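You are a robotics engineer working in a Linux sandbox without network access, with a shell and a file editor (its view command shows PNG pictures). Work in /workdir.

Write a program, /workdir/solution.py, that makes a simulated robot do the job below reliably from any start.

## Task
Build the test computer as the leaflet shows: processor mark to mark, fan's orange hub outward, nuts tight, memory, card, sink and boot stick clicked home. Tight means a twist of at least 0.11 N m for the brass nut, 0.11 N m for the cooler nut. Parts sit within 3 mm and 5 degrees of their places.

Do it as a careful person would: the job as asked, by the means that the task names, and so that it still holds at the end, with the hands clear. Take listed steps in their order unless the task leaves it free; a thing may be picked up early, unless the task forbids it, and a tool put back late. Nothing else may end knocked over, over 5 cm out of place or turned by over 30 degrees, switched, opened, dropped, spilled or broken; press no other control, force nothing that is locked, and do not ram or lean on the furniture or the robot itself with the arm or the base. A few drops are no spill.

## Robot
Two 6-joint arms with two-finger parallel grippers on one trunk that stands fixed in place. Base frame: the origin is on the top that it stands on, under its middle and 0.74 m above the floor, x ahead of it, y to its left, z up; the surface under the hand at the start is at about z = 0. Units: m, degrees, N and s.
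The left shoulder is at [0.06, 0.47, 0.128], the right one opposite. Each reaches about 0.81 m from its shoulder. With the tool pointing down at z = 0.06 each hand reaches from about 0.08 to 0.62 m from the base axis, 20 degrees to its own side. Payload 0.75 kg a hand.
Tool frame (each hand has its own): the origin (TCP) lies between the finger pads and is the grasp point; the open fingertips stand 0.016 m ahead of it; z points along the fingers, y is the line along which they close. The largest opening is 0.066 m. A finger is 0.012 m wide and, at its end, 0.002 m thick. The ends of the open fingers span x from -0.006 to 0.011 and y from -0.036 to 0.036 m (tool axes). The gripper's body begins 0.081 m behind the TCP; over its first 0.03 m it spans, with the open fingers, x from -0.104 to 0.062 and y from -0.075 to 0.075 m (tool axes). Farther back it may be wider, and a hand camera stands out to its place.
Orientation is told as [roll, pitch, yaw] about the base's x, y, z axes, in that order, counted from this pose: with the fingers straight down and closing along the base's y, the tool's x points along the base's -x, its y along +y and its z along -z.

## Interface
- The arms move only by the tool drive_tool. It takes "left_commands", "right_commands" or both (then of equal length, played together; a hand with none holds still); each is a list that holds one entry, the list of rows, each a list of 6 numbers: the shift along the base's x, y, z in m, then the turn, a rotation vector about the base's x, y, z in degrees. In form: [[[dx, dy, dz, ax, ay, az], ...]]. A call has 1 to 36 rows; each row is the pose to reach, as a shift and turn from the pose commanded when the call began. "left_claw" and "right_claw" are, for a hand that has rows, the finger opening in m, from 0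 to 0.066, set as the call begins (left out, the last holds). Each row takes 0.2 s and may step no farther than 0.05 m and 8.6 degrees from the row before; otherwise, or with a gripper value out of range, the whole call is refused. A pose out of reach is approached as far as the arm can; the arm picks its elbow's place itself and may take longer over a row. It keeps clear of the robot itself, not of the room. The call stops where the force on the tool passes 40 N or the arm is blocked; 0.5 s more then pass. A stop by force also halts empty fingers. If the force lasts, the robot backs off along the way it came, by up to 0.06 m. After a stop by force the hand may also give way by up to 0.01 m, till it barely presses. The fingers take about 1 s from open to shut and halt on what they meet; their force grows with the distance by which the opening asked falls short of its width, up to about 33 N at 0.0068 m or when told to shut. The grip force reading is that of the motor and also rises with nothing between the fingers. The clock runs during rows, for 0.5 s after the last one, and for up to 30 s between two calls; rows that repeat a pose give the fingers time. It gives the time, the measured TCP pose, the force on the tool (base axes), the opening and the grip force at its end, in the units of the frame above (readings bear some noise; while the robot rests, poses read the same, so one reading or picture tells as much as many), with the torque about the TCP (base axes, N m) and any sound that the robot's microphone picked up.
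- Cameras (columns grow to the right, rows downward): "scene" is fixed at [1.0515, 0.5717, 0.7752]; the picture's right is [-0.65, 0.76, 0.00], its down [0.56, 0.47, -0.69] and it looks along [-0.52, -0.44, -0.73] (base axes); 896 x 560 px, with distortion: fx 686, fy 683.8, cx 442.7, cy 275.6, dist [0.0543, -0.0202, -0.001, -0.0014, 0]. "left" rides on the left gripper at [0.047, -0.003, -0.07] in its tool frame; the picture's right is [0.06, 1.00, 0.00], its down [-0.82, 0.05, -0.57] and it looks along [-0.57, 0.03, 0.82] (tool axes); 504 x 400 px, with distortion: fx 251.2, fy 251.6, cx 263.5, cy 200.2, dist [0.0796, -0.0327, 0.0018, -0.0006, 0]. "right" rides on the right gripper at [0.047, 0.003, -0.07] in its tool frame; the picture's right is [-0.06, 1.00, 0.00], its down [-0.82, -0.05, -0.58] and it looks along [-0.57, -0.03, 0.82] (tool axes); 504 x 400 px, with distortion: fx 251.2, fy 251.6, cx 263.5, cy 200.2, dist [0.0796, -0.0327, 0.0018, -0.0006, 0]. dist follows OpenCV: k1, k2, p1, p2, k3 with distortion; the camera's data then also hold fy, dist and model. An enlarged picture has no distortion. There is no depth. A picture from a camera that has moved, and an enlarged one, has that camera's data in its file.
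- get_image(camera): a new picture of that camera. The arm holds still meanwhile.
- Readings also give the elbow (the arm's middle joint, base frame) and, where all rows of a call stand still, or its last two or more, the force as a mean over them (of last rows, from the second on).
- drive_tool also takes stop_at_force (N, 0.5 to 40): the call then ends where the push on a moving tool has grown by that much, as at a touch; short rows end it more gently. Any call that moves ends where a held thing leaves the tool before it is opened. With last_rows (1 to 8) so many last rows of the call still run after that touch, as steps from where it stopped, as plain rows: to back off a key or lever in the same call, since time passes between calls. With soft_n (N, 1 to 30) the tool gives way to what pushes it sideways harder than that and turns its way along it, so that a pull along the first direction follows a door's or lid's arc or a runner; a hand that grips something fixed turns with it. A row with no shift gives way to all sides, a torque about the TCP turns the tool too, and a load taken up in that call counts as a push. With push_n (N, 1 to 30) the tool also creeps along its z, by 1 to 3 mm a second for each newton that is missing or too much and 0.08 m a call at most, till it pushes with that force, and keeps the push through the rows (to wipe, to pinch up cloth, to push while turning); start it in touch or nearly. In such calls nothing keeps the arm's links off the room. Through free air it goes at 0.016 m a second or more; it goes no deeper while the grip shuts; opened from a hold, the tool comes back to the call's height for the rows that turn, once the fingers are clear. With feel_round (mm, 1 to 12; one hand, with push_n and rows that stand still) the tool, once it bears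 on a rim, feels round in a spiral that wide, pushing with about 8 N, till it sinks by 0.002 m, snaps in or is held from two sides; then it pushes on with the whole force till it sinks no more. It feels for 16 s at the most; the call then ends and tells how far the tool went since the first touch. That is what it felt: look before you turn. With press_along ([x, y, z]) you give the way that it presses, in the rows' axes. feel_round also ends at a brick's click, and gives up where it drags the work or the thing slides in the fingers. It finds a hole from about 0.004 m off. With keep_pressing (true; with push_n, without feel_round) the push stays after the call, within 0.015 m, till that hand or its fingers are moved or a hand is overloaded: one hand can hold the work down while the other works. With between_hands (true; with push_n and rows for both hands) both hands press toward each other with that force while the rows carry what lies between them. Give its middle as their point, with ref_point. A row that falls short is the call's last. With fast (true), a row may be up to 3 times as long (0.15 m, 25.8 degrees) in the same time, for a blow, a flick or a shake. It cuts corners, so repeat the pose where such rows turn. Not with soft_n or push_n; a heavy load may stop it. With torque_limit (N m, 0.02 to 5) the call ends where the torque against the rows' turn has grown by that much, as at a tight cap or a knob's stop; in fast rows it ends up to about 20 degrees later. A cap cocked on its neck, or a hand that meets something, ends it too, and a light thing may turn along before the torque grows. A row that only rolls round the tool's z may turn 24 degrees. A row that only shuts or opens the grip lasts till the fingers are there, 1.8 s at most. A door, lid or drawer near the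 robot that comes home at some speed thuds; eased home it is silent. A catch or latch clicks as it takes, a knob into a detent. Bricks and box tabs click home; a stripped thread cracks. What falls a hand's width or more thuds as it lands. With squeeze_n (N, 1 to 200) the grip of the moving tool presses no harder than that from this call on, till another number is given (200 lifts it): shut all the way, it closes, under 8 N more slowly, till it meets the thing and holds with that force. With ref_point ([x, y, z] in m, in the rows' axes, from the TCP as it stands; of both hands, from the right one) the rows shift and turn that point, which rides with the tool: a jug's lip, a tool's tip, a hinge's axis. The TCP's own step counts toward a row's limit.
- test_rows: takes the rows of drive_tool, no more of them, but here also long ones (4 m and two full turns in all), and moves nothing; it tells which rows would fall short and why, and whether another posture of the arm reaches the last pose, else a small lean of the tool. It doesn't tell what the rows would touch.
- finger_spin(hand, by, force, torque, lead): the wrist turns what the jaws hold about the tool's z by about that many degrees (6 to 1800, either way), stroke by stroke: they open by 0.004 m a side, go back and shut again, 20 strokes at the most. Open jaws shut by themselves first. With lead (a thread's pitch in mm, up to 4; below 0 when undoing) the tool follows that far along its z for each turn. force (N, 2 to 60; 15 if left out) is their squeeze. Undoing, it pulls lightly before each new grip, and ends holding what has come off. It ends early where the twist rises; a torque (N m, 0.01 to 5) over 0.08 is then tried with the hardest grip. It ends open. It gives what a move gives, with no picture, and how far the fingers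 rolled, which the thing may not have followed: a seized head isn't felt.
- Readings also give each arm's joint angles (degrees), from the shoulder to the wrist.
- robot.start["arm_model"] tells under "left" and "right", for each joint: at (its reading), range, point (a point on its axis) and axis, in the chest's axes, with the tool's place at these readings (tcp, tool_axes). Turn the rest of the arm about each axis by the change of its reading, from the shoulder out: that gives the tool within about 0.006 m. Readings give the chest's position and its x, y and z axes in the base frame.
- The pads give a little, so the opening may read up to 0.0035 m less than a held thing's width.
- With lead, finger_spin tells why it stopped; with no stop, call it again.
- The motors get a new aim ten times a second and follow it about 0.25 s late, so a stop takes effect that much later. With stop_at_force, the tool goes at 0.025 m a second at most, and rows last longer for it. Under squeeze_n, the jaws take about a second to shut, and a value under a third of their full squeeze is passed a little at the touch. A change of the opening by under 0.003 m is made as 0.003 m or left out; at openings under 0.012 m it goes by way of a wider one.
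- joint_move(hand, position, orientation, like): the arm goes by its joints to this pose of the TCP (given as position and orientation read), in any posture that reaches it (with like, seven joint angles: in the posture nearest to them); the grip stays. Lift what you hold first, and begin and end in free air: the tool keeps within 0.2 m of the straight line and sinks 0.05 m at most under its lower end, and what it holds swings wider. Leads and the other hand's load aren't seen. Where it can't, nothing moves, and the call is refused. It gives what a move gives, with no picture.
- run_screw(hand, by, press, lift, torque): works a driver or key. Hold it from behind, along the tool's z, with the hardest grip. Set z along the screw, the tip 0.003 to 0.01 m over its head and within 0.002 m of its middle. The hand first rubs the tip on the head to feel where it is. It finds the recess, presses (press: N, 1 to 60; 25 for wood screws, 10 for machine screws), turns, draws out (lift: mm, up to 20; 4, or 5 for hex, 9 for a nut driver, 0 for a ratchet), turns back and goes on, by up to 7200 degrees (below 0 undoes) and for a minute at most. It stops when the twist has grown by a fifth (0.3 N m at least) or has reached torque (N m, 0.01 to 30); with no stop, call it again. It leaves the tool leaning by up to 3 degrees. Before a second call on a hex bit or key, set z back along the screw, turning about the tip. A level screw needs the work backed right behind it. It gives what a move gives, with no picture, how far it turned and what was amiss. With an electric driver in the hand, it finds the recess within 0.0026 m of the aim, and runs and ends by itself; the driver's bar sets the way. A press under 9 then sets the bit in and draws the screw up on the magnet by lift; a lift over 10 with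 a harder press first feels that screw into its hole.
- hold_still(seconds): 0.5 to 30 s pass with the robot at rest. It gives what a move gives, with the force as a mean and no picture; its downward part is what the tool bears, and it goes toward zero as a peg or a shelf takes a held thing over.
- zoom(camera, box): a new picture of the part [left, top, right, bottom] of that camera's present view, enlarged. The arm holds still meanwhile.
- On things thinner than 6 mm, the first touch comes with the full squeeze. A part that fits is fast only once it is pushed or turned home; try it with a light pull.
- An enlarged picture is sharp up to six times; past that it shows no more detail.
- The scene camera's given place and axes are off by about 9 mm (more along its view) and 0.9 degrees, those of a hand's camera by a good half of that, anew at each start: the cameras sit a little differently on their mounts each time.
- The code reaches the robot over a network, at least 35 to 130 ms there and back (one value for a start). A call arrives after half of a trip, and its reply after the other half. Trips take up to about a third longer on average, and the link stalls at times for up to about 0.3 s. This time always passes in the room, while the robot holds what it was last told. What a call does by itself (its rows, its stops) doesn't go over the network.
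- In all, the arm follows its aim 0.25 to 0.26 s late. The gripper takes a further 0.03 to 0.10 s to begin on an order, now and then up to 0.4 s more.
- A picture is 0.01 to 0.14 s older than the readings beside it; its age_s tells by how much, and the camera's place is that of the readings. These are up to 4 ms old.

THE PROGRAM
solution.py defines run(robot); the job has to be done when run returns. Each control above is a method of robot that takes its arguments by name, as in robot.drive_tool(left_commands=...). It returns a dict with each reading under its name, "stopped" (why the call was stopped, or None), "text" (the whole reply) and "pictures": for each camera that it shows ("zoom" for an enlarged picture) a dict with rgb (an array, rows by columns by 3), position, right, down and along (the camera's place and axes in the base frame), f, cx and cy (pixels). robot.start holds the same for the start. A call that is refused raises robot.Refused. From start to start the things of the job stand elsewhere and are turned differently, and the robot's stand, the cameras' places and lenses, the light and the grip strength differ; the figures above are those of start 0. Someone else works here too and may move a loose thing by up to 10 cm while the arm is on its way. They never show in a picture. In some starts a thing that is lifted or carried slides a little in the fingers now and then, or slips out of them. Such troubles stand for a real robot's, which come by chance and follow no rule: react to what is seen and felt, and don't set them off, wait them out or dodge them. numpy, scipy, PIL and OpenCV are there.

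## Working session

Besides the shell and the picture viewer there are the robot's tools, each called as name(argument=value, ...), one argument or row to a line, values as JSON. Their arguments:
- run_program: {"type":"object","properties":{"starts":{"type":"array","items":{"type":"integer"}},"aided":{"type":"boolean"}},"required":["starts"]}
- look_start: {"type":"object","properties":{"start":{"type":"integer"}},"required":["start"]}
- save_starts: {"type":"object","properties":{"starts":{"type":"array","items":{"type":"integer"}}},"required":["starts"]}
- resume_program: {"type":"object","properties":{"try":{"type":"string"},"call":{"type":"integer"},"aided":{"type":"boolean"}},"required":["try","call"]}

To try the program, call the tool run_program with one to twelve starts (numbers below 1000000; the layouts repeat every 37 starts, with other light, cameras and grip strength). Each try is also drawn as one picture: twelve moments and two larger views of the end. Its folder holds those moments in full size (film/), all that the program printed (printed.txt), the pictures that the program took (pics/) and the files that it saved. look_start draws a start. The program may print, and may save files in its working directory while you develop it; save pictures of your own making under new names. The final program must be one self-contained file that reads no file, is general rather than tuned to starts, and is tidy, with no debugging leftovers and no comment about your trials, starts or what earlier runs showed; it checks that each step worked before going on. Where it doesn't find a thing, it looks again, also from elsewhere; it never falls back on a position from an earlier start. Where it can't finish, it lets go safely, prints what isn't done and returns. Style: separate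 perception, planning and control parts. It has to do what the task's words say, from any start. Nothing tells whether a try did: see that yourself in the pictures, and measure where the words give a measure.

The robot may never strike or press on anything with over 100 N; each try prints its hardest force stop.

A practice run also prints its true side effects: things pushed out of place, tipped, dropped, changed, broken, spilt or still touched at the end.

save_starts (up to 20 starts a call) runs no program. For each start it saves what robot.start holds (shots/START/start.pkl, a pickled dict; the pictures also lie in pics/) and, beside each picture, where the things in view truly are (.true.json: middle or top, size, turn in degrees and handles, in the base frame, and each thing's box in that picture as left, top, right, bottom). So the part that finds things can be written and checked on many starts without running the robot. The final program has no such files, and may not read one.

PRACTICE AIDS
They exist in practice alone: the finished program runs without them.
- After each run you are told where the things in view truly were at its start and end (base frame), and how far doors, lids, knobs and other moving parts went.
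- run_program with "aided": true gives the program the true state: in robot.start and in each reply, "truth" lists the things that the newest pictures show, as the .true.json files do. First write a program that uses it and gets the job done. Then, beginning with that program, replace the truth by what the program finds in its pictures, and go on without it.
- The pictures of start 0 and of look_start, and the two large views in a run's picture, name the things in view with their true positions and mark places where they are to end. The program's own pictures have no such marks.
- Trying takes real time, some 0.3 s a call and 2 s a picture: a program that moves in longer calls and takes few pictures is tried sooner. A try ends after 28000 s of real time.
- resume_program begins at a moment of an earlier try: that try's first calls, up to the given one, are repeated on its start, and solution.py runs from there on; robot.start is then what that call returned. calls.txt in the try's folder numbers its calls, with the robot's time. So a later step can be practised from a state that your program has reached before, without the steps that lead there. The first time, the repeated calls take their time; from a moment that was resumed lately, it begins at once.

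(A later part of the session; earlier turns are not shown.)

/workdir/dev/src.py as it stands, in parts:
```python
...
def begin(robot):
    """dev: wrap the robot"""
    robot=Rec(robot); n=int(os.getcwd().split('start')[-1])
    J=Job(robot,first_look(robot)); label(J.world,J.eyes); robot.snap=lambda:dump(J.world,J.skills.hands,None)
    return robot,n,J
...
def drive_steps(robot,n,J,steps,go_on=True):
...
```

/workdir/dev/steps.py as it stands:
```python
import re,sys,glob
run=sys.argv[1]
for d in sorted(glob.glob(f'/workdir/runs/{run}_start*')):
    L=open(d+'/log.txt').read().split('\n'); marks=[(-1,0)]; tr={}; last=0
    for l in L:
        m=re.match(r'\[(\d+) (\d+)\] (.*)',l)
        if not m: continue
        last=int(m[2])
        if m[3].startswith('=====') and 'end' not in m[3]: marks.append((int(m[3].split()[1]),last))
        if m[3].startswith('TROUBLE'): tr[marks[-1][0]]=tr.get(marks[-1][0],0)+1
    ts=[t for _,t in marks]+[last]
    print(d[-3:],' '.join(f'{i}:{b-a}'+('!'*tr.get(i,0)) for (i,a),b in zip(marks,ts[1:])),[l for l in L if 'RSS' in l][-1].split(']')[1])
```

```bash
cd /workdir; ls runs/019_start264 runs/013_* | head -40; for b in 011 012 013 014 015 016 017 018 019; do echo -n "$b: "; for d in runs/${b}_*; do [ -f $d/log.txt ] && echo -n "$(( $(stat -c %Y $d/log.pkl) - $(stat -c %Y $d/ov/000.jpg 2>/dev/null || stat -c %Y $d/log.pkl) ))s/$(wc -l < $d/calls.txt) "; done; echo; done
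```

```text
runs/013_start2:
calls.txt
film.png
log.pkl
log.txt
ov
printed.txt
solution.py

runs/013_start39:
calls.txt
film.png
log.pkl
log.txt
ov
printed.txt
solution.py

runs/013_start76:
calls.txt
film.png
log.pkl
log.txt
ov
printed.txt
solution.py

runs/013_start8:
calls.txt
film.png
log.pkl
log.txt
ov
printed.txt
solution.py

runs/019_start264:
calls.txt
film
film.png
011: 747s/197 
012: 818s/142 367s/125 1103s/238 235s/35 
013: 951s/281 1364s/367 2117s/394 1220s/239 
014: -1798494709s/346 2982s/297 -1798494709s/404 3086s/426 -1798494741s/440 139s/29 -1798494743s/467 3261s/431 1585s/338 -1798494737s/428 -1798494708s/598 -1798494742s/362 
015: 3189s/352 2773s/417 1152s/203 3161s/309 772s/131 1323s/246 1444s/209 2650s/314 3120s/144 1111s/157 3481s/670 3082s/275 
016: 9553s/1283 10771s/1295 9472s/1119 8110s/367 10735s/1222 10978s/1338 11807s/1542 10211s/1268 9896s/1229 8984s/1148 11106s/1497 9996s/1354 
017: 2635s/469 1748s/317 2344s/395 3606s/888 3334s/803 1939s/389 2027s/356 2960s/369 3166s/412 1965s/366 2016s/350 2957s/453 
018: 2793s/285 1964s/220 2972s/370 3135s/414 1911s/215 2858s/194 1094s/82 1120s/80 622s/59 639s/61 
019: 2964s/333 3097s/388 2720s/226 2895s/372 2833s/355 3027s/381 2594s/299 2873s/323 391s/34 382s/32 401s/32 393s/34 stat: cannot statx 'runs/014_start111/log.pkl': No such file or directory
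stat: cannot statx 'runs/014_start114/log.pkl': No such file or directory
stat: cannot statx 'runs/014_start116/log.pkl': No such file or directory
stat: cannot statx 'runs/014_start118/log.pkl': No such file or directory
stat: cannot statx 'runs/014_start121/log.pkl': No such file or directory
stat: cannot statx 'runs/014_start123/log.pkl': No such file or directory
stat: cannot statx 'runs/014_start124/log.pkl': No such file or directory
```

```bash
cd /workdir; cp solution.py dev/driver_019.py; cat > solution.py <<'EOF'
import sys; sys.path.insert(0,'/workdir/dev')
from src import *
def run(robot):
    robot,n,J=begin(robot); robot.cap=2800
    say=sys.stdout; sys.stdout=OUT[0]
    steps=range(18)
    try: drive_steps(robot,n,J,steps)
    finally: sys.stdout=say
    print('not done',[i for i in steps if J.steps[i] not in J.done])
EOF
cp solution.py dev/driver_full.py
```

```text
(no output)
```

run_program(
  starts=[20,21,22,23,24,25,26,27,28,29,30,31],
)

```text
start 20: the program ran to its end; ended at 1834 s after 1165 calls; force stops 0; side effects: none; picture: runs/020_start20/film.png
truly, at the start (base frame, m): test frame middle [0.4, 0.037, 0.074], turned 90.0 degrees; main board middle [0.465, -0.283, 0.035], turned 90.0 degrees; coin cell middle [0.55, 0.449, 0.014], turned 90.0 degrees; test processor middle [0.485, 0.272, 0.014], turned 90.0 degrees; contact frame middle [0.409, 0.277, 0.015], turned 90.0 degrees; tower cooler middle [0.312, 0.413, 0.058], turned 90.0 degrees; cooler fan middle [0.212, 0.328, 0.04], turned -149.0 degrees; slim drive middle [0.412, 0.337, 0.054], turned 90.0 degrees; slim drive middle [0.412, 0.377, 0.054], turned 90.0 degrees; brass nut middle [0.547, 0.258, 0.011], turned 90.0 degrees; brass nut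 middle [0.547, 0.295, 0.011], turned 90.0 degrees; chipset sink middle [0.507, 0.347, 0.013], turned -6.0 degrees; cooler nut middle [0.547, 0.369, 0.011], turned 90.0 degrees; cooler nut middle [0.547, 0.407, 0.011], turned 90.0 degrees; memory stick middle [0.448, 0.418, 0.024], turned 90.0 degrees; memory stick middle [0.448, 0.456, 0.024], turned 90.0 degrees
truly, at the end (base frame, m): test frame middle [0.4, 0.038, 0.074], turned 90.0 degrees; main board middle [0.4, -0.005, 0.041], turned 90.0 degrees; coin cell middle [0.483, -0.01, 0.037], turned 90.0 degrees; test processor middle [0.419, -0.005, 0.031], turned 90.0 degrees; contact frame middle [0.419, -0.005, 0.029], turned 90.0 degrees; tower cooler middle [0.419, -0.006, 0.086], turned 89.0 degrees; cooler fan middle [0.419, -0.039, 0.1], turned 89.0 degrees; slim drive middle [0.456, 0.152, 0.066], turned 90.0 degrees; slim drive middle [0.456, 0.182, 0.066], turned 90.0 degrees; brass nut middle [0.335, 0.127, 0.146], turned 92.0 degrees; brass nut middle [0.482, 0.095, 0.032], turned 66.0 degrees; chipset sink middle [0.479, 0.04, 0.036], turned 89.0 degrees; cooler nut middle [0.419, -0.057, 0.05], turned 83.0 degrees; cooler nut middle [0.42, 0.047, 0.05], turned -124.0 degrees; memory stick middle [0.42, -0.091, 0.048], turned 90.0 degrees; memory stick middle [0.42, -0.109, 0.048], turned 90.0 degrees
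not done []

start 21: the program ran to its end; ended at 1926 s after 1260 calls; force stops 0; side effects: none; picture: runs/020_start21/film.png
truly, at the start (base frame, m): test frame middle [0.45, -0.06, 0.074], turned 90.0 degrees; main board middle [0.517, -0.38, 0.035], turned 90.0 degrees; coin cell middle [0.597, 0.352, 0.014], turned 90.0 degrees; test processor middle [0.533, 0.175, 0.014], turned 90.0 degrees; contact frame middle [0.457, 0.18, 0.015], turned 90.0 degrees; tower cooler middle [0.36, 0.315, 0.058], turned 90.0 degrees; cooler fan middle [0.241, 0.222, 0.04], turned -17.0 degrees; slim drive middle [0.46, 0.24, 0.054], turned 90.0 degrees; slim drive middle [0.46, 0.28, 0.054], turned 90.0 degrees; brass nut middle [0.582, 0.27, 0.011], turned -67.0 degrees; brass nut middle [0.388, 0.226, 0.011], turned 99.0 degrees; chipset sink middle [0.54, 0.24, 0.013], turned 90.0 degrees; cooler nut middle [0.636, 0.349, 0.007], turned 145.0 degrees; cooler nut middle [0.595, 0.31, 0.011], turned 90.0 degrees; memory stick middle [0.495, 0.321, 0.024], turned 90.0 degrees; memory stick middle [0.495, 0.359, 0.024], turned 90.0 degrees
truly, at the end (base frame, m): test frame middle [0.416, -0.042, 0.074], turned 90.0 degrees; main board middle [0.416, -0.084, 0.041], turned 91.0 degrees; coin cell middle [0.499, -0.088, 0.037], turned -88.0 degrees; test processor middle [0.436, -0.084, 0.031], turned 91.0 degrees; contact frame middle [0.436, -0.084, 0.029], turned 90.0 degrees; tower cooler middle [0.435, -0.084, 0.086], turned 90.0 degrees; cooler fan middle [0.435, -0.116, 0.1], turned 90.0 degrees; slim drive middle [0.47, 0.074, 0.066], turned 91.0 degrees; slim drive middle [0.47, 0.104, 0.066], turned 90.0 degrees; brass nut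 middle [0.497, 0.017, 0.032], turned -63.0 degrees; brass nut middle [0.336, -0.184, 0.032], turned 178.0 degrees; chipset sink middle [0.495, -0.038, 0.036], turned 90.0 degrees; cooler nut middle [0.437, -0.136, 0.051], turned -121.0 degrees; cooler nut middle [0.436, -0.032, 0.05], turned -134.0 degrees; memory stick middle [0.438, -0.17, 0.048], turned 91.0 degrees; memory stick middle [0.438, -0.188, 0.048], turned 91.0 degrees
not done []

start 22: the program ran to its end; ended at 1703 s after 1149 calls; force stops 0; side effects: none; picture: runs/020_start22/film.png
truly, at the start (base frame, m): test frame middle [0.45, -0.01, 0.074], turned 90.0 degrees; main board middle [0.517, -0.33, 0.035], turned 90.0 degrees; coin cell middle [0.597, 0.402, 0.014], turned 90.0 degrees; test processor middle [0.533, 0.225, 0.014], turned 90.0 degrees; contact frame middle [0.457, 0.23, 0.015], turned 90.0 degrees; tower cooler middle [0.36, 0.365, 0.058], turned 90.0 degrees; cooler fan middle [0.36, 0.225, 0.044], turned 90.0 degrees; slim drive middle [0.46, 0.29, 0.054], turned 90.0 degrees; slim drive middle [0.46, 0.33, 0.054], turned 90.0 degrees; brass nut middle [0.585, 0.286, 0.011], turned 79.0 degrees; brass nut middle [0.595, 0.249, 0.011], turned 90.0 degrees; chipset sink middle [0.54, 0.29, 0.013], turned 90.0 degrees; cooler nut middle [0.595, 0.323, 0.011], turned 90.0 degrees; cooler nut middle [0.58, 0.445, 0.007], turned 125.0 degrees; memory stick middle [0.495, 0.371, 0.024], turned 90.0 degrees; memory stick middle [0.495, 0.409, 0.024], turned 90.0 degrees
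truly, at the end (base frame, m): test frame middle [0.422, 0.006, 0.074], turned 90.0 degrees; main board middle [0.422, -0.037, 0.041], turned 90.0 degrees; coin cell middle [0.504, -0.041, 0.037], turned 90.0 degrees; test processor middle [0.441, -0.037, 0.031], turned 90.0 degrees; contact frame middle [0.441, -0.037, 0.029], turned 90.0 degrees; tower cooler middle [0.442, -0.037, 0.086], turned 89.0 degrees; cooler fan middle [0.441, -0.07, 0.1], turned 89.0 degrees; slim drive middle [0.477, 0.121, 0.066], turned 90.0 degrees; slim drive middle [0.477, 0.151, 0.066], turned 90.0 degrees; brass nut middle [0.343, -0.136, 0.032], turned 129.0 degrees; brass nut middle [0.504, 0.064, 0.032], turned -30.0 degrees; chipset sink middle [0.5, 0.008, 0.036], turned -90.0 degrees; cooler nut middle [0.442, -0.089, 0.05], turned 117.0 degrees; cooler nut middle [0.441, 0.015, 0.05], turned -6.0 degrees; memory stick middle [0.443, -0.123, 0.048], turned 90.0 degrees; memory stick middle [0.443, -0.141, 0.048], turned 90.0 degrees
not done []

start 23: the program ran to its end; ended at 2161 s after 1345 calls; force stops 0; side effects: none; picture: runs/020_start23/film.png
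truly, at the start (base frame, m): test frame middle [0.45, -0.06, 0.074], turned 90.0 degrees; main board middle [0.517, -0.38, 0.035], turned 90.0 degrees; coin cell middle [0.597, 0.352, 0.014], turned 90.0 degrees; test processor middle [0.533, 0.175, 0.014], turned 90.0 degrees; contact frame middle [0.457, 0.18, 0.015], turned 90.0 degrees; tower cooler middle [0.36, 0.315, 0.058], turned 90.0 degrees; cooler fan middle [0.259, 0.244, 0.04], turned 19.0 degrees; slim drive middle [0.46, 0.24, 0.054], turned 90.0 degrees; slim drive middle [0.46, 0.28, 0.054], turned 90.0 degrees; brass nut middle [0.595, 0.162, 0.011], turned 90.0 degrees; brass nut middle [0.603, 0.393, 0.007], turned 1.0 degrees; chipset sink middle [0.54, 0.24, 0.013], turned 90.0 degrees; cooler nut middle [0.377, 0.213, 0.011], turned -107.0 degrees; cooler nut middle [0.595, 0.292, 0.011], turned -56.0 degrees; memory stick middle [0.495, 0.321, 0.024], turned 90.0 degrees; memory stick middle [0.495, 0.359, 0.024], turned 90.0 degrees
truly, at the end (base frame, m): test frame middle [0.411, -0.04, 0.074], turned 90.0 degrees; main board middle [0.411, -0.082, 0.041], turned 90.0 degrees; coin cell middle [0.494, -0.087, 0.037], turned -90.0 degrees; test processor middle [0.43, -0.082, 0.031], turned 90.0 degrees; contact frame middle [0.431, -0.082, 0.029], turned 90.0 degrees; tower cooler middle [0.43, -0.083, 0.086], turned 89.0 degrees; cooler fan middle [0.43, -0.116, 0.1], turned 89.0 degrees; slim drive middle [0.466, 0.075, 0.066], turned 90.0 degrees; slim drive middle [0.466, 0.105, 0.066], turned 90.0 degrees; brass nut middle [0.331, -0.182, 0.032], turned 85.0 degrees; brass nut middle [0.345, 0.049, 0.146], turned 39.0 degrees; chipset sink middle [0.49, -0.037, 0.036],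 turned -90.0 degrees; cooler nut middle [0.431, -0.03, 0.05], turned -48.0 degrees; memory stick middle [0.432, -0.168, 0.048], turned 90.0 degrees; memory stick middle [0.432, -0.186, 0.048], turned 90.0 degrees; video card middle [0.345, -0.041, 0.084], turned 90.0 degrees
not done []

start 24: the program ran to its end; ended at 1969 s after 1288 calls; force stops 0; side effects: none; picture: runs/020_start24/film.png
truly, at the start (base frame, m): test frame middle [0.45, -0.06, 0.074], turned 90.0 degrees; main board middle [0.517, -0.38, 0.035], turned 90.0 degrees; coin cell middle [0.597, 0.352, 0.014], turned 90.0 degrees; test processor middle [0.533, 0.175, 0.014], turned 90.0 degrees; contact frame middle [0.457, 0.18, 0.015], turned 90.0 degrees; tower cooler middle [0.36, 0.315, 0.058], turned 90.0 degrees; cooler fan middle [0.36, 0.175, 0.044], turned 90.0 degrees; slim drive middle [0.46, 0.24, 0.054], turned 90.0 degrees; slim drive middle [0.46, 0.28, 0.054], turned 90.0 degrees; brass nut middle [0.565, 0.284, 0.011], turned -96.0 degrees; brass nut middle [0.595, 0.199, 0.011], turned 90.0 degrees; chipset sink middle [0.54, 0.24, 0.013], turned 90.0 degrees; cooler nut middle [0.595, 0.273, 0.011], turned 90.0 degrees; cooler nut middle [0.595, 0.31, 0.011], turned 90.0 degrees; memory stick middle [0.495, 0.321, 0.024], turned 90.0 degrees; memory stick middle [0.495, 0.359, 0.024], turned 90.0 degrees
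truly, at the end (base frame, m): test frame middle [0.42, -0.046, 0.074], turned 90.0 degrees; main board middle [0.42, -0.089, 0.041], turned 90.0 degrees; coin cell middle [0.503, -0.093, 0.037], turned -89.0 degrees; test processor middle [0.44, -0.088, 0.031], turned 90.0 degrees; contact frame middle [0.44, -0.089, 0.029], turned 91.0 degrees; tower cooler middle [0.44, -0.089, 0.086], turned 89.0 degrees; cooler fan middle [0.44, -0.122, 0.1], turned 89.0 degrees; slim drive middle [0.474, 0.069, 0.066], turned 90.0 degrees; slim drive middle [0.474, 0.099, 0.066], turned 91.0 degrees; brass nut middle [0.353, 0.042, 0.146], turned -128.0 degrees; brass nut middle [0.502, 0.012, 0.032], turned -6.0 degrees; chipset sink middle [0.499, -0.043, 0.036], turned 90.0 degrees; cooler nut middle [0.44, -0.036, 0.05], turned -132.0 degrees; memory stick middle [0.441, -0.174, 0.048], turned 90.0 degrees; memory stick middle [0.441, -0.192, 0.048], turned 90.0 degrees; video card middle [0.354, -0.048, 0.084], turned 90.0 degrees
not done []

start 25: the program ran to its end; ended at 1723 s after 1104 calls; force stops 0; side effects: none; picture: runs/020_start25/film.png
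truly, at the start (base frame, m): test frame middle [0.4, -0.01, 0.074], turned 90.0 degrees; main board middle [0.467, -0.33, 0.035], turned 90.0 degrees; coin cell middle [0.547, 0.402, 0.014], turned 90.0 degrees; test processor middle [0.483, 0.225, 0.014], turned 90.0 degrees; contact frame middle [0.407, 0.23, 0.015], turned 90.0 degrees; tower cooler middle [0.31, 0.365, 0.058], turned 90.0 degrees; cooler fan middle [0.189, 0.269, 0.04], turned -152.0 degrees; slim drive middle [0.41, 0.29, 0.054], turned 90.0 degrees; slim drive middle [0.41, 0.33, 0.054], turned 90.0 degrees; brass nut middle [0.545, 0.212, 0.011], turned 90.0 degrees; brass nut middle [0.341, 0.278, 0.011], turned -61.0 degrees; chipset sink middle [0.49, 0.29, 0.013], turned 90.0 degrees; cooler nut middle [0.545, 0.323, 0.011], turned 90.0 degrees; cooler nut middle [0.588, 0.324, 0.007], turned 35.0 degrees; memory stick middle [0.445, 0.371, 0.024], turned 90.0 degrees; memory stick middle [0.445, 0.409, 0.024], turned 90.0 degrees
truly, at the end (base frame, m): test frame middle [0.4, -0.009, 0.074], turned 90.0 degrees; main board middle [0.399, -0.051, 0.041], turned 90.0 degrees; coin cell middle [0.482, -0.056, 0.037], turned 91.0 degrees; test processor middle [0.419, -0.051, 0.031], turned 90.0 degrees; contact frame middle [0.419, -0.051, 0.029], turned 90.0 degrees; tower cooler middle [0.418, -0.051, 0.086], turned 90.0 degrees; cooler fan middle [0.419, -0.084, 0.1], turned 90.0 degrees; slim drive middle [0.454, 0.106, 0.066], turned 90.0 degrees; slim drive middle [0.454, 0.136, 0.066], turned 90.0 degrees; brass nut middle [0.333, 0.08, 0.146], turned 40.0 degrees; brass nut middle [0.32, -0.151, 0.032], turned 110.0 degrees; chipset sink middle [0.478, -0.006, 0.036],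 turned -90.0 degrees; cooler nut middle [0.419, 0.001, 0.05], turned -128.0 degrees; cooler nut middle [0.42, -0.103, 0.05], turned 85.0 degrees; memory stick middle [0.421, -0.137, 0.048], turned 90.0 degrees; memory stick middle [0.421, -0.155, 0.048], turned 90.0 degrees
not done []

start 26: the program ran to its end; ended at 1930 s after 1249 calls; force stops 0; side effects: none; picture: runs/020_start26/film.png
truly, at the start (base frame, m): test frame middle [0.45, -0.06, 0.074], turned 90.0 degrees; main board middle [0.517, -0.38, 0.035], turned 90.0 degrees; coin cell middle [0.597, 0.352, 0.014], turned 90.0 degrees; test processor middle [0.533, 0.175, 0.014], turned 90.0 degrees; contact frame middle [0.457, 0.18, 0.015], turned 90.0 degrees; tower cooler middle [0.36, 0.315, 0.058], turned 90.0 degrees; cooler fan middle [0.197, 0.208, 0.04], turned 112.0 degrees; slim drive middle [0.46, 0.24, 0.054], turned 90.0 degrees; slim drive middle [0.46, 0.28, 0.054], turned 90.0 degrees; brass nut middle [0.595, 0.162, 0.011], turned 90.0 degrees; brass nut middle [0.635, 0.3, 0.007], turned -15.0 degrees; chipset sink middle [0.54, 0.24, 0.013], turned 90.0 degrees; cooler nut middle [0.595, 0.273, 0.011], turned 90.0 degrees; cooler nut middle [0.635, 0.264, 0.007], turned -13.0 degrees; memory stick middle [0.495, 0.321, 0.024], turned 90.0 degrees; memory stick middle [0.495, 0.359, 0.024], turned 90.0 degrees
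truly, at the end (base frame, m): test frame middle [0.421, -0.044, 0.074], turned 90.0 degrees; main board middle [0.421, -0.086, 0.041], turned 90.0 degrees; coin cell middle [0.504, -0.091, 0.037], turned -89.0 degrees; test processor middle [0.44, -0.086, 0.031], turned 90.0 degrees; contact frame middle [0.441, -0.086, 0.029], turned 90.0 degrees; tower cooler middle [0.44, -0.086, 0.086], turned 90.0 degrees; cooler fan middle [0.44, -0.119, 0.1], turned -90.0 degrees; slim drive middle [0.475, 0.071, 0.066], turned 90.0 degrees; slim drive middle [0.475, 0.101, 0.066], turned 90.0 degrees; brass nut middle [0.503, 0.014, 0.032], turned -30.0 degrees; brass nut middle [0.355, 0.045, 0.146], turned -90.0 degrees; chipset sink middle [0.5, -0.041, 0.036], turned 91.0 degrees; cooler nut middle [0.441, -0.034, 0.05], turned -45.0 degrees; memory stick middle [0.442, -0.172, 0.048], turned 90.0 degrees; memory stick middle [0.442, -0.19, 0.048], turned 90.0 degrees; video card middle [0.355, -0.046, 0.084], turned 90.0 degrees
not done []

start 27: the program ran to its end; ended at 1951 s after 1226 calls; force stops 0; side effects: none; picture: runs/020_start27/film.png
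truly, at the start (base frame, m): test frame middle [0.5, -0.01, 0.074], turned 90.0 degrees; main board middle [0.567, -0.33, 0.035], turned 90.0 degrees; coin cell middle [0.647, 0.402, 0.014], turned 90.0 degrees; test processor middle [0.583, 0.225, 0.014], turned 90.0 degrees; contact frame middle [0.507, 0.23, 0.015], turned 90.0 degrees; tower cooler middle [0.41, 0.365, 0.058], turned 90.0 degrees; cooler fan middle [0.41, 0.225, 0.044], turned 90.0 degrees; slim drive middle [0.51, 0.29, 0.054], turned 90.0 degrees; slim drive middle [0.51, 0.33, 0.054], turned 90.0 degrees; brass nut middle [0.645, 0.212, 0.011], turned 90.0 degrees; brass nut middle [0.685, 0.366, 0.007], turned -138.0 degrees; chipset sink middle [0.59, 0.29, 0.013], turned 90.0 degrees; cooler nut middle [0.44, 0.258, 0.011], turned 177.0 degrees; cooler nut middle [0.685, 0.409, 0.007], turned 120.0 degrees; memory stick middle [0.545, 0.371, 0.024], turned 90.0 degrees; memory stick middle [0.545, 0.409, 0.024], turned 90.0 degrees
truly, at the end (base frame, m): test frame middle [0.463, 0.008, 0.074], turned 90.0 degrees; main board middle [0.464, -0.034, 0.041], turned 91.0 degrees; coin cell middle [0.547, -0.038, 0.037], turned -88.0 degrees; contact frame middle [0.483, -0.033, 0.029], turned 91.0 degrees; tower cooler middle [0.483, -0.033, 0.086], turned 90.0 degrees; cooler fan middle [0.483, -0.066, 0.1], turned 90.0 degrees; slim drive middle [0.517, 0.124, 0.066], turned 91.0 degrees; slim drive middle [0.517, 0.154, 0.066], turned 91.0 degrees; brass nut middle [0.545, 0.067, 0.032], turned 0.0 degrees; brass nut middle [0.396, 0.097, 0.146], turned 172.0 degrees; chipset sink middle [0.542, 0.012, 0.036], turned 90.0 degrees; cooler nut middle [0.484, -0.086, 0.05], turned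 -117.0 degrees; cooler nut middle [0.483, 0.018, 0.05], turned -123.0 degrees; memory stick middle [0.486, -0.12, 0.048], turned 91.0 degrees; memory stick middle [0.486, -0.138, 0.048], turned 91.0 degrees; video card middle [0.397, 0.007, 0.084], turned 91.0 degrees
not done []

start 28: the program ran to its end; ended at 1669 s after 1094 calls; force stops 0; side effects: none; picture: runs/020_start28/film.png
truly, at the start (base frame, m): test frame middle [0.399, 0.004, 0.074], turned 91.0 degrees; main board middle [0.469, -0.316, 0.035], turned 91.0 degrees; coin cell middle [0.541, 0.417, 0.014], turned 91.0 degrees; test processor middle [0.479, 0.239, 0.014], turned 91.0 degrees; contact frame middle [0.403, 0.244, 0.015], turned 91.0 degrees; tower cooler middle [0.305, 0.377, 0.058], turned 91.0 degrees; cooler fan middle [0.306, 0.237, 0.044], turned 91.0 degrees; slim drive middle [0.406, 0.304, 0.054], turned 91.0 degrees; slim drive middle [0.405, 0.344, 0.054], turned 91.0 degrees; brass nut middle [0.541, 0.227, 0.011], turned 91.0 degrees; brass nut middle [0.541, 0.264, 0.011], turned 91.0 degrees; chipset sink middle [0.486, 0.305, 0.013], turned 91.0 degrees; cooler nut middle [0.58, 0.347, 0.007], turned -92.0 degrees; cooler nut middle [0.581, 0.387, 0.007], turned 14.0 degrees; memory stick middle [0.44, 0.385, 0.024], turned 91.0 degrees; memory stick middle [0.439, 0.423, 0.024], turned 91.0 degrees
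truly, at the end (base frame, m): test frame middle [0.398, 0.003, 0.074], turned 91.0 degrees; main board middle [0.398, -0.038, 0.041], turned 91.0 degrees; coin cell middle [0.481, -0.043, 0.037], turned 90.0 degrees; test processor middle [0.418, -0.038, 0.031], turned 91.0 degrees; contact frame middle [0.419, -0.038, 0.029], turned 90.0 degrees; tower cooler middle [0.418, -0.037, 0.086], turned 90.0 degrees; cooler fan middle [0.418, -0.07, 0.1], turned 90.0 degrees; slim drive middle [0.452, 0.119, 0.066], turned 91.0 degrees; slim drive middle [0.452, 0.149, 0.066], turned 90.0 degrees; brass nut middle [0.331, 0.092, 0.146], turned 43.0 degrees; brass nut middle [0.48, 0.062, 0.032], turned 84.0 degrees; chipset sink middle [0.477, 0.008, 0.036], turned -90.0 degrees; cooler nut middle [0.419, -0.09, 0.05], turned -34.0 degrees; cooler nut middle [0.418, 0.014, 0.05], turned 160.0 degrees; memory stick middle [0.42, -0.124, 0.048], turned 91.0 degrees; memory stick middle [0.42, -0.142, 0.048], turned 91.0 degrees
not done []

start 29: the program ran to its end; ended at 2333 s after 1619 calls; force stops 0; side effects: none; picture: runs/020_start29/film.png
truly, at the start (base frame, m): test frame middle [0.5, 0.04, 0.074], turned 90.0 degrees; main board middle [0.567, -0.28, 0.035], turned 90.0 degrees; coin cell middle [0.647, 0.452, 0.014], turned 90.0 degrees; test processor middle [0.583, 0.275, 0.014], turned 90.0 degrees; contact frame middle [0.507, 0.28, 0.015], turned 90.0 degrees; tower cooler middle [0.41, 0.415, 0.058], turned 90.0 degrees; cooler fan middle [0.41, 0.275, 0.044], turned 90.0 degrees; slim drive middle [0.51, 0.34, 0.054], turned 90.0 degrees; slim drive middle [0.51, 0.38, 0.054], turned 90.0 degrees; brass nut middle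 [0.635, 0.341, 0.011], turned 157.0 degrees; brass nut middle [0.645, 0.299, 0.011], turned 90.0 degrees; chipset sink middle [0.59, 0.34, 0.013], turned 90.0 degrees; cooler nut middle [0.645, 0.373, 0.011], turned 90.0 degrees; cooler nut middle [0.645, 0.41, 0.011], turned 90.0 degrees; memory stick middle [0.545, 0.421, 0.024], turned 90.0 degrees; memory stick middle [0.545, 0.459, 0.024], turned 90.0 degrees
truly, at the end (base frame, m): test frame middle [0.468, 0.02, 0.074], turned 92.0 degrees; main board middle [0.47, -0.021, 0.041], turned 92.0 degrees; coin cell middle [0.553, -0.023, 0.037], turned 92.0 degrees; test processor middle [0.489, -0.02, 0.031], turned 92.0 degrees; contact frame middle [0.49, -0.02, 0.029], turned 93.0 degrees; tower cooler middle [0.489, -0.02, 0.086], turned 92.0 degrees; cooler fan middle [0.49, -0.052, 0.1], turned 92.0 degrees; slim drive middle [0.518, 0.137, 0.066], turned 92.0 degrees; slim drive middle [0.517, 0.167, 0.066], turned 92.0 degrees; brass nut middle [0.547, 0.081, 0.032], turned 126.0 degrees; brass nut middle [0.393, -0.125, 0.032], turned 130.0 degrees; chipset sink middle [0.547, 0.027, 0.036], turned -87.0 degrees; cooler nut middle [0.492, -0.072, 0.05], turned 124.0 degrees; cooler nut middle [0.488, 0.032, 0.05], turned 158.0 degrees; memory stick middle [0.494, -0.106, 0.048], turned 92.0 degrees; memory stick middle [0.495, -0.124, 0.048], turned 92.0 degrees
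not done []

start 30: the program ran to its end; ended at 2097 s after 1222 calls; force stops 0; side effects: none; picture: runs/020_start30/film.png
truly, at the start (base frame, m): test frame middle [0.45, -0.01, 0.074], turned 90.0 degrees; main board middle [0.517, -0.33, 0.035], turned 90.0 degrees; coin cell middle [0.597, 0.402, 0.014], turned 90.0 degrees; test processor middle [0.533, 0.225, 0.014], turned 90.0 degrees; contact frame middle [0.457, 0.23, 0.015], turned 90.0 degrees; tower cooler middle [0.36, 0.365, 0.058], turned 90.0 degrees; cooler fan middle [0.36, 0.225, 0.044], turned 90.0 degrees; slim drive middle [0.46, 0.29, 0.054], turned 90.0 degrees; slim drive middle [0.46, 0.33, 0.054], turned 90.0 degrees; brass nut middle [0.595, 0.212, 0.011], turned 90.0 degrees; brass nut middle [0.588, 0.31, 0.011], turned 97.0 degrees; chipset sink middle [0.54, 0.29, 0.013], turned 90.0 degrees; cooler nut middle [0.637, 0.385, 0.007], turned -13.0 degrees; cooler nut middle [0.595, 0.36, 0.011], turned 90.0 degrees; memory stick middle [0.495, 0.371, 0.024], turned 90.0 degrees; memory stick middle [0.495, 0.409, 0.024], turned 90.0 degrees
truly, at the end (base frame, m): test frame middle [0.415, 0.006, 0.074], turned 90.0 degrees; main board middle [0.415, -0.037, 0.041], turned 90.0 degrees; coin cell middle [0.498, -0.041, 0.037], turned 92.0 degrees; test processor middle [0.435, -0.037, 0.031], turned 91.0 degrees; contact frame middle [0.435, -0.037, 0.029], turned 90.0 degrees; tower cooler middle [0.434, -0.038, 0.086], turned 90.0 degrees; cooler fan middle [0.371, 0.141, 0.025], turned -76.0 degrees; slim drive middle [0.47, 0.121, 0.066], turned 90.0 degrees; slim drive middle [0.469, 0.151, 0.066], turned 90.0 degrees; brass nut middle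 [0.348, 0.094, 0.146], turned -3.0 degrees; brass nut middle [0.497, 0.064, 0.032], turned 76.0 degrees; chipset sink middle [0.493, 0.009, 0.036], turned -90.0 degrees; cooler nut middle [0.435, -0.089, 0.05], turned 3.0 degrees; cooler nut middle [0.434, 0.015, 0.05], turned -121.0 degrees; memory stick middle [0.436, -0.123, 0.048], turned 90.0 degrees; memory stick middle [0.437, -0.141, 0.048], turned 91.0 degrees
not done [10]

start 31: the program ran to its end; ended at 2089 s after 1286 calls; force stops 0; side effects: none; picture: runs/020_start31/film.png
truly, at the start (base frame, m): test frame middle [0.45, -0.01, 0.074], turned 90.0 degrees; main board middle [0.517, -0.33, 0.035], turned 90.0 degrees; coin cell middle [0.597, 0.402, 0.014], turned 90.0 degrees; test processor middle [0.533, 0.225, 0.014], turned 90.0 degrees; contact frame middle [0.457, 0.23, 0.015], turned 90.0 degrees; tower cooler middle [0.36, 0.365, 0.058], turned 90.0 degrees; cooler fan middle [0.36, 0.225, 0.044], turned 90.0 degrees; slim drive middle [0.46, 0.29, 0.054], turned 90.0 degrees; slim drive middle [0.46, 0.33, 0.054], turned 90.0 degrees; brass nut middle [0.598, 0.31, 0.011], turned -35.0 degrees; brass nut middle [0.595, 0.249, 0.011], turned 90.0 degrees; chipset sink middle [0.54, 0.29, 0.013], turned 90.0 degrees; cooler nut middle [0.634, 0.368, 0.007], turned 99.0 degrees; cooler nut middle [0.595, 0.36, 0.011], turned 90.0 degrees; memory stick middle [0.495, 0.371, 0.024], turned 90.0 degrees; memory stick middle [0.495, 0.409, 0.024], turned 90.0 degrees
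truly, at the end (base frame, m): test frame middle [0.419, 0.006, 0.074], turned 91.0 degrees; main board middle [0.42, -0.035, 0.041], turned 91.0 degrees; coin cell middle [0.504, -0.039, 0.037], turned 92.0 degrees; contact frame middle [0.44, -0.035, 0.029], turned 91.0 degrees; tower cooler middle [0.44, -0.035, 0.086], turned 91.0 degrees; cooler fan middle [0.44, -0.068, 0.1], turned 91.0 degrees; slim drive middle [0.473, 0.122, 0.066], turned 91.0 degrees; slim drive middle [0.472, 0.152, 0.066], turned 91.0 degrees; brass nut middle [0.342, -0.137, 0.032], turned 6.0 degrees; brass nut middle [0.5, 0.066, 0.032], turned -47.0 degrees; chipset sink middle [0.498, 0.011, 0.036], turned -89.0 degrees; cooler nut middle [0.441, -0.087, 0.05], turned 123.0 degrees; cooler nut middle [0.439, 0.017, 0.05], turned -97.0 degrees; memory stick middle [0.443, -0.121, 0.048], turned 91.0 degrees; memory stick middle [0.444, -0.139, 0.048], turned 91.0 degrees; video card middle [0.354, 0.004, 0.084], turned 91.0 degrees
not done []
```

```bash
cd /workdir; ./py dev/steps.py 020; for n in 20 21 22 23 24 25 26 27 28 29 30 31; do echo "== $n"; grep -E "TROUBLE|FAILED|UNSEEN|STUCK|BLOCKED|REFUSED|STOPPED|thud|crack|isn't clear" runs/020_start$n/log.txt | cut -c1-150 | head -20; done
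```

```text
t20 -1:69 0:37 1:129 2:152 3:32 4:37 5:28 6:30 7:51 8:212 9:521 10:69 11:96 12:89 13:37 14:118 15:61 16:36 17:30  RSS 404 cpu 216.87
t21 -1:78 0:32 1:150 2:194 3:49 4:75 5:65 6:74 7:75 8:287 9:281 10:73 11:94 12:111 13:36 14:125 15:64 16:32 17:31  RSS 400 cpu 249.61
t22 -1:72 0:34 1:153 2:176 3:25 4:40 5:31 6:71 7:63 8:213 9:282 10:71 11:90 12:93 13:38 14:114 15:65 16:41 17:30  RSS 368 cpu 198.05
t23 -1:73 0:108! 1:167 2:178 3:51 4:67 5:57 6:91 7:176! 8:234 9:370 10:70 11:167! 12:89 13:40 14:110 15:55 16:29 17:29  RSS 506 cpu 419.95
t24 -1:86 0:34 1:151 2:206 3:59 4:73 5:56 6:86 7:65 8:270 9:312 10:69 11:96 12:86 13:39 14:167! 15:53 16:29 17:32  RSS 434 cpu 254.66
t25 -1:59 0:29 1:161 2:154 3:28 4:39 5:41 6:82 7:69 8:214 9:286 10:68 11:92 12:89 13:45 14:125 15:67 16:30 17:45  RSS 390 cpu 207.02
t26 -1:77 0:35 1:149 2:204 3:56 4:77 5:64 6:101 7:82 8:244 9:305 10:72 11:97 12:82 13:37 14:123 15:59 16:32 17:34  RSS 368 cpu 230.2
t27 -1:70 0:34 1:177 2:195 3:50 4:86 5:62 6:90 7:65 8:265 9:316 10:77 11:71 12:95 13:41 14:126 15:67 16:28 17:36  RSS 405 cpu 274.55
t28 -1:46 0:26 1:154 2:159 3:23 4:41 5:32 6:85 7:68 8:213 9:297 10:66 11:86 12:88 13:44 14:115 15:58 16:33 17:35  RSS 405 cpu 197.82
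t29 -1:68 0:30 1:200 2:226 3:34 4:41 5:63 6:94 7:71 8:271 9:316 10:71 11:277! 12:281! 13:43 14:122 15:60 16:31 17:34  RSS 417 cpu 289.42
t30 -1:69 0:114! 1:141 2:142 3:27 4:39 5:60 6:79 7:59 8:219 9:310 10:397!!!!!!!! 11:76 12:95 13:35 14:114 15:62 16:30 17:29  RSS 545 cpu 774.43
t31 -1:79 0:31 1:156 2:415! 3:32 4:40 5:33 6:83 7:68 8:230 9:313 10:76 11:117 12:100 13:36 14:143 15:70 16:32 17:35  RSS 370 cpu 266.7
== 20
[364 547] STUCK [ 1.5 -0.6  1.3  0.5 -0.3  0.4]
[1069 1736] REFUSED it found no way there; nothing moved
[1070 1737] REFUSED it found no way there; nothing moved
== 21
[523 782] STUCK [ 0.3  0.1  1.4 -0.3 -0.1 -0.2]
[989 1586] STUCK [-1.1  0.6  4.1 -0.2  0.2  0.1]
[1006 1600] STUCK [ 1.8  0.5  3.1 -0.6 -0.4  0.1]
== 22
[1034 1596] REFUSED it found no way there; nothing moved
[1035 1597] REFUSED it found no way there; nothing moved
[1036 1598] REFUSED it found no way there; nothing moved
[1037 1598] REFUSED it found no way there; nothing moved
[1045 1602] REFUSED it found no way there; nothing moved
[1046 1604] REFUSED it found no way there; nothing moved
== 23
[67 92]    STOPPED stopped in row 6 (right hand): the held thing left the tool; the commanded pose is now the measured one
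[67 92] TROUBLE Dropped('it slipped out of the right hand') 
[514 843]    STOPPED stopped in row 28 (right hand): the held thing left the tool; the commanded pose is now the measured one
[514 843] TROUBLE Dropped('it slipped out of the right hand') 
[548 951] STUCK [ 0.8 -0.   1.4 -0.1 -0.4  0. ]
[973 1704] STUCK [ 1.4  0.9  3.4  1.  -0.5  0.1]
[994 1723] STUCK [ 1.4  1.1  4.3 -0.3 -0.4 -0.1]
[1015 1740] STUCK [ 1.4  1.   4.2  0.1 -0.9  0.2]
[1018 1742] TROUBLE Trouble('the memory stick sticks in its place') 
[1046 1765] STUCK [ 1.4  1.1  4.  -0.5 -0.4 -0. ]
== 24
[228 323] BLOCKED [-0.6   1.41 -3.11] [ 7.23 -9.88 -0.59]
[309 487] BLOCKED [-2.49  0.67 -5.74] [ 9.21 -1.57 -0.2 ]
[313 490] BLOCKED [-2.83  0.85 -5.58] [ 2.2  -0.99  2.5 ]
[329 500] UNSEEN in hand coin cell
[725 1154] BLOCKED [-0.56 -1.42 -3.42] [2.98 6.91 5.2 ]
[1105 1696] TROUBLE Missing("the brass nut isn't where it was") 
[1204 1882] REFUSED it found no way there; nothing moved
[1205 1883] REFUSED it found no way there; nothing moved
== 25
[999 1610] REFUSED it found no way there; nothing moved
[1000 1612] REFUSED it found no way there; nothing moved
[1001 1613] REFUSED it found no way there; nothing moved
[1070 1692] BLOCKED [-0.75  0.91 -2.46] [ 4.4  -1.31 -0.19]
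== 26
[303 493] REFUSED it found no way there; nothing moved
[304 494] REFUSED it found no way there; nothing moved
[305 495] REFUSED it found no way there; nothing moved
[519 807] BLOCKED [-1.41  0.51 -2.39] [ 3.21  5.19 -1.31]
[543 835] STUCK [ 0.3  0.3  1.2 -0.5  0.2 -0.1]
[704 1142] BLOCKED [-0.31 -1.94 -3.  ] [3.22 8.6  3.39]
[1155 1832] REFUSED it found no way there; nothing moved
[1156 1833] REFUSED it found no way there; nothing moved
[1157 1834] REFUSED it found no way there; nothing moved
== 27
[224 334] BLOCKED [-0.93  1.52 -2.36] [ 8.99 -8.91  0.1 ]
[397 631] BLOCKED [-0.34  0.9  -2.86] [-8.89  3.01 -0.82]
[1132 1848] REFUSED it found no way there; nothing moved
== 28
[567 905] BLOCKED [-0.55 -2.02 -3.32] [2.94 7.78 5.61]
[1006 1572] REFUSED it found no way there; nothing moved
== 29
[325 535] BLOCKED [-0.55 -0.66 -2.23] [ 7.2  -0.39  0.82]
[964 1556] STUCK [ 1.1  0.7  6.4  0.3 -0.4 -0.1]
[1004 1592] STUCK [ 3.   0.6  6.1  0.1 -1.5 -0.1]
[1024 1610] STUCK [ 2.6  0.5  5.3  0.6 -2.1  0.1]
[1027 1614] TROUBLE Trouble('the memory stick sticks in its place') 
[1082 1696] STUCK [-3.9  0.7 -0.   0.   1.  -0. ]
[1192 1826] STUCK [ 1.2  0.3  4.   0.6  0.1 -0.1]
[1236 1864] STUCK [ 3.  -0.2  6.5 -0.3 -1.1  0. ]
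[1298 1915] STUCK [ 1.6  0.1  5.8 -0.5 -1.1 -0.2]
[1301 1917] TROUBLE Trouble('the memory stick sticks in its place') 
[1365 2002] STUCK [-1.6 -0.1  2.9  0.8  1.3  0.2]
[1395 2027] STUCK [-1.4 -0.1  2.3 -0.   2.5 -0.1]
== 30
[68 88]    STOPPED stopped in row 10 (right hand): the held thing left the tool; the commanded pose is now the measured one
[68 88] TROUBLE Dropped('it slipped out of the right hand') 
[393 578] STUCK [ 0.  -0.   1.2  0.   0.1 -0.1]
[800 1278]    STOPPED stopped in row 13 (left hand): the held thing left the tool; the commanded pose is now the measured one
[800 1278]    TEXT heard: thud | stopped in row 13 (left hand): the held thing left the tool; the commanded pose is now the measured one
[800 1278] TROUBLE Dropped('it slipped out of the left hand') 
[810 1297] TROUBLE Trouble('no room to raise the fan') 
[820 1348] TROUBLE Trouble('no room to raise the fan') 
[830 1402] TROUBLE Trouble('no room to raise the fan') 
[840 1454] TROUBLE Trouble('no room to raise the fan') 
[850 1509] TROUBLE Trouble('no room to raise the fan') 
[860 1564] TROUBLE Trouble('no room to raise the fan') 
[870 1620] TROUBLE Trouble('no room to raise the fan') 
[872 1651] FAILED Traceback (most recent call last):
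[951 1749] BLOCKED [-0.57 -0.4  -2.25] [ 8.6  -1.17 -1.81]
[1130 2003] REFUSED it found no way there; nothing moved
[1131 2004] REFUSED it found no way there; nothing moved
[1132 2005] REFUSED it found no way there; nothing moved
== 31
[184 281] TROUBLE Missing("the brass nut isn't where it was") 
[468 819] BLOCKED [-1.12  0.07 -2.53] [ 3.  -1.6 -2.5]
[945 1627] STUCK [0.8 0.3 4.2 0.2 0.2 0. ]
[1186 1982] REFUSED it found no way there; nothing moved
[1188 1984] REFUSED it found no way there; nothing moved
```

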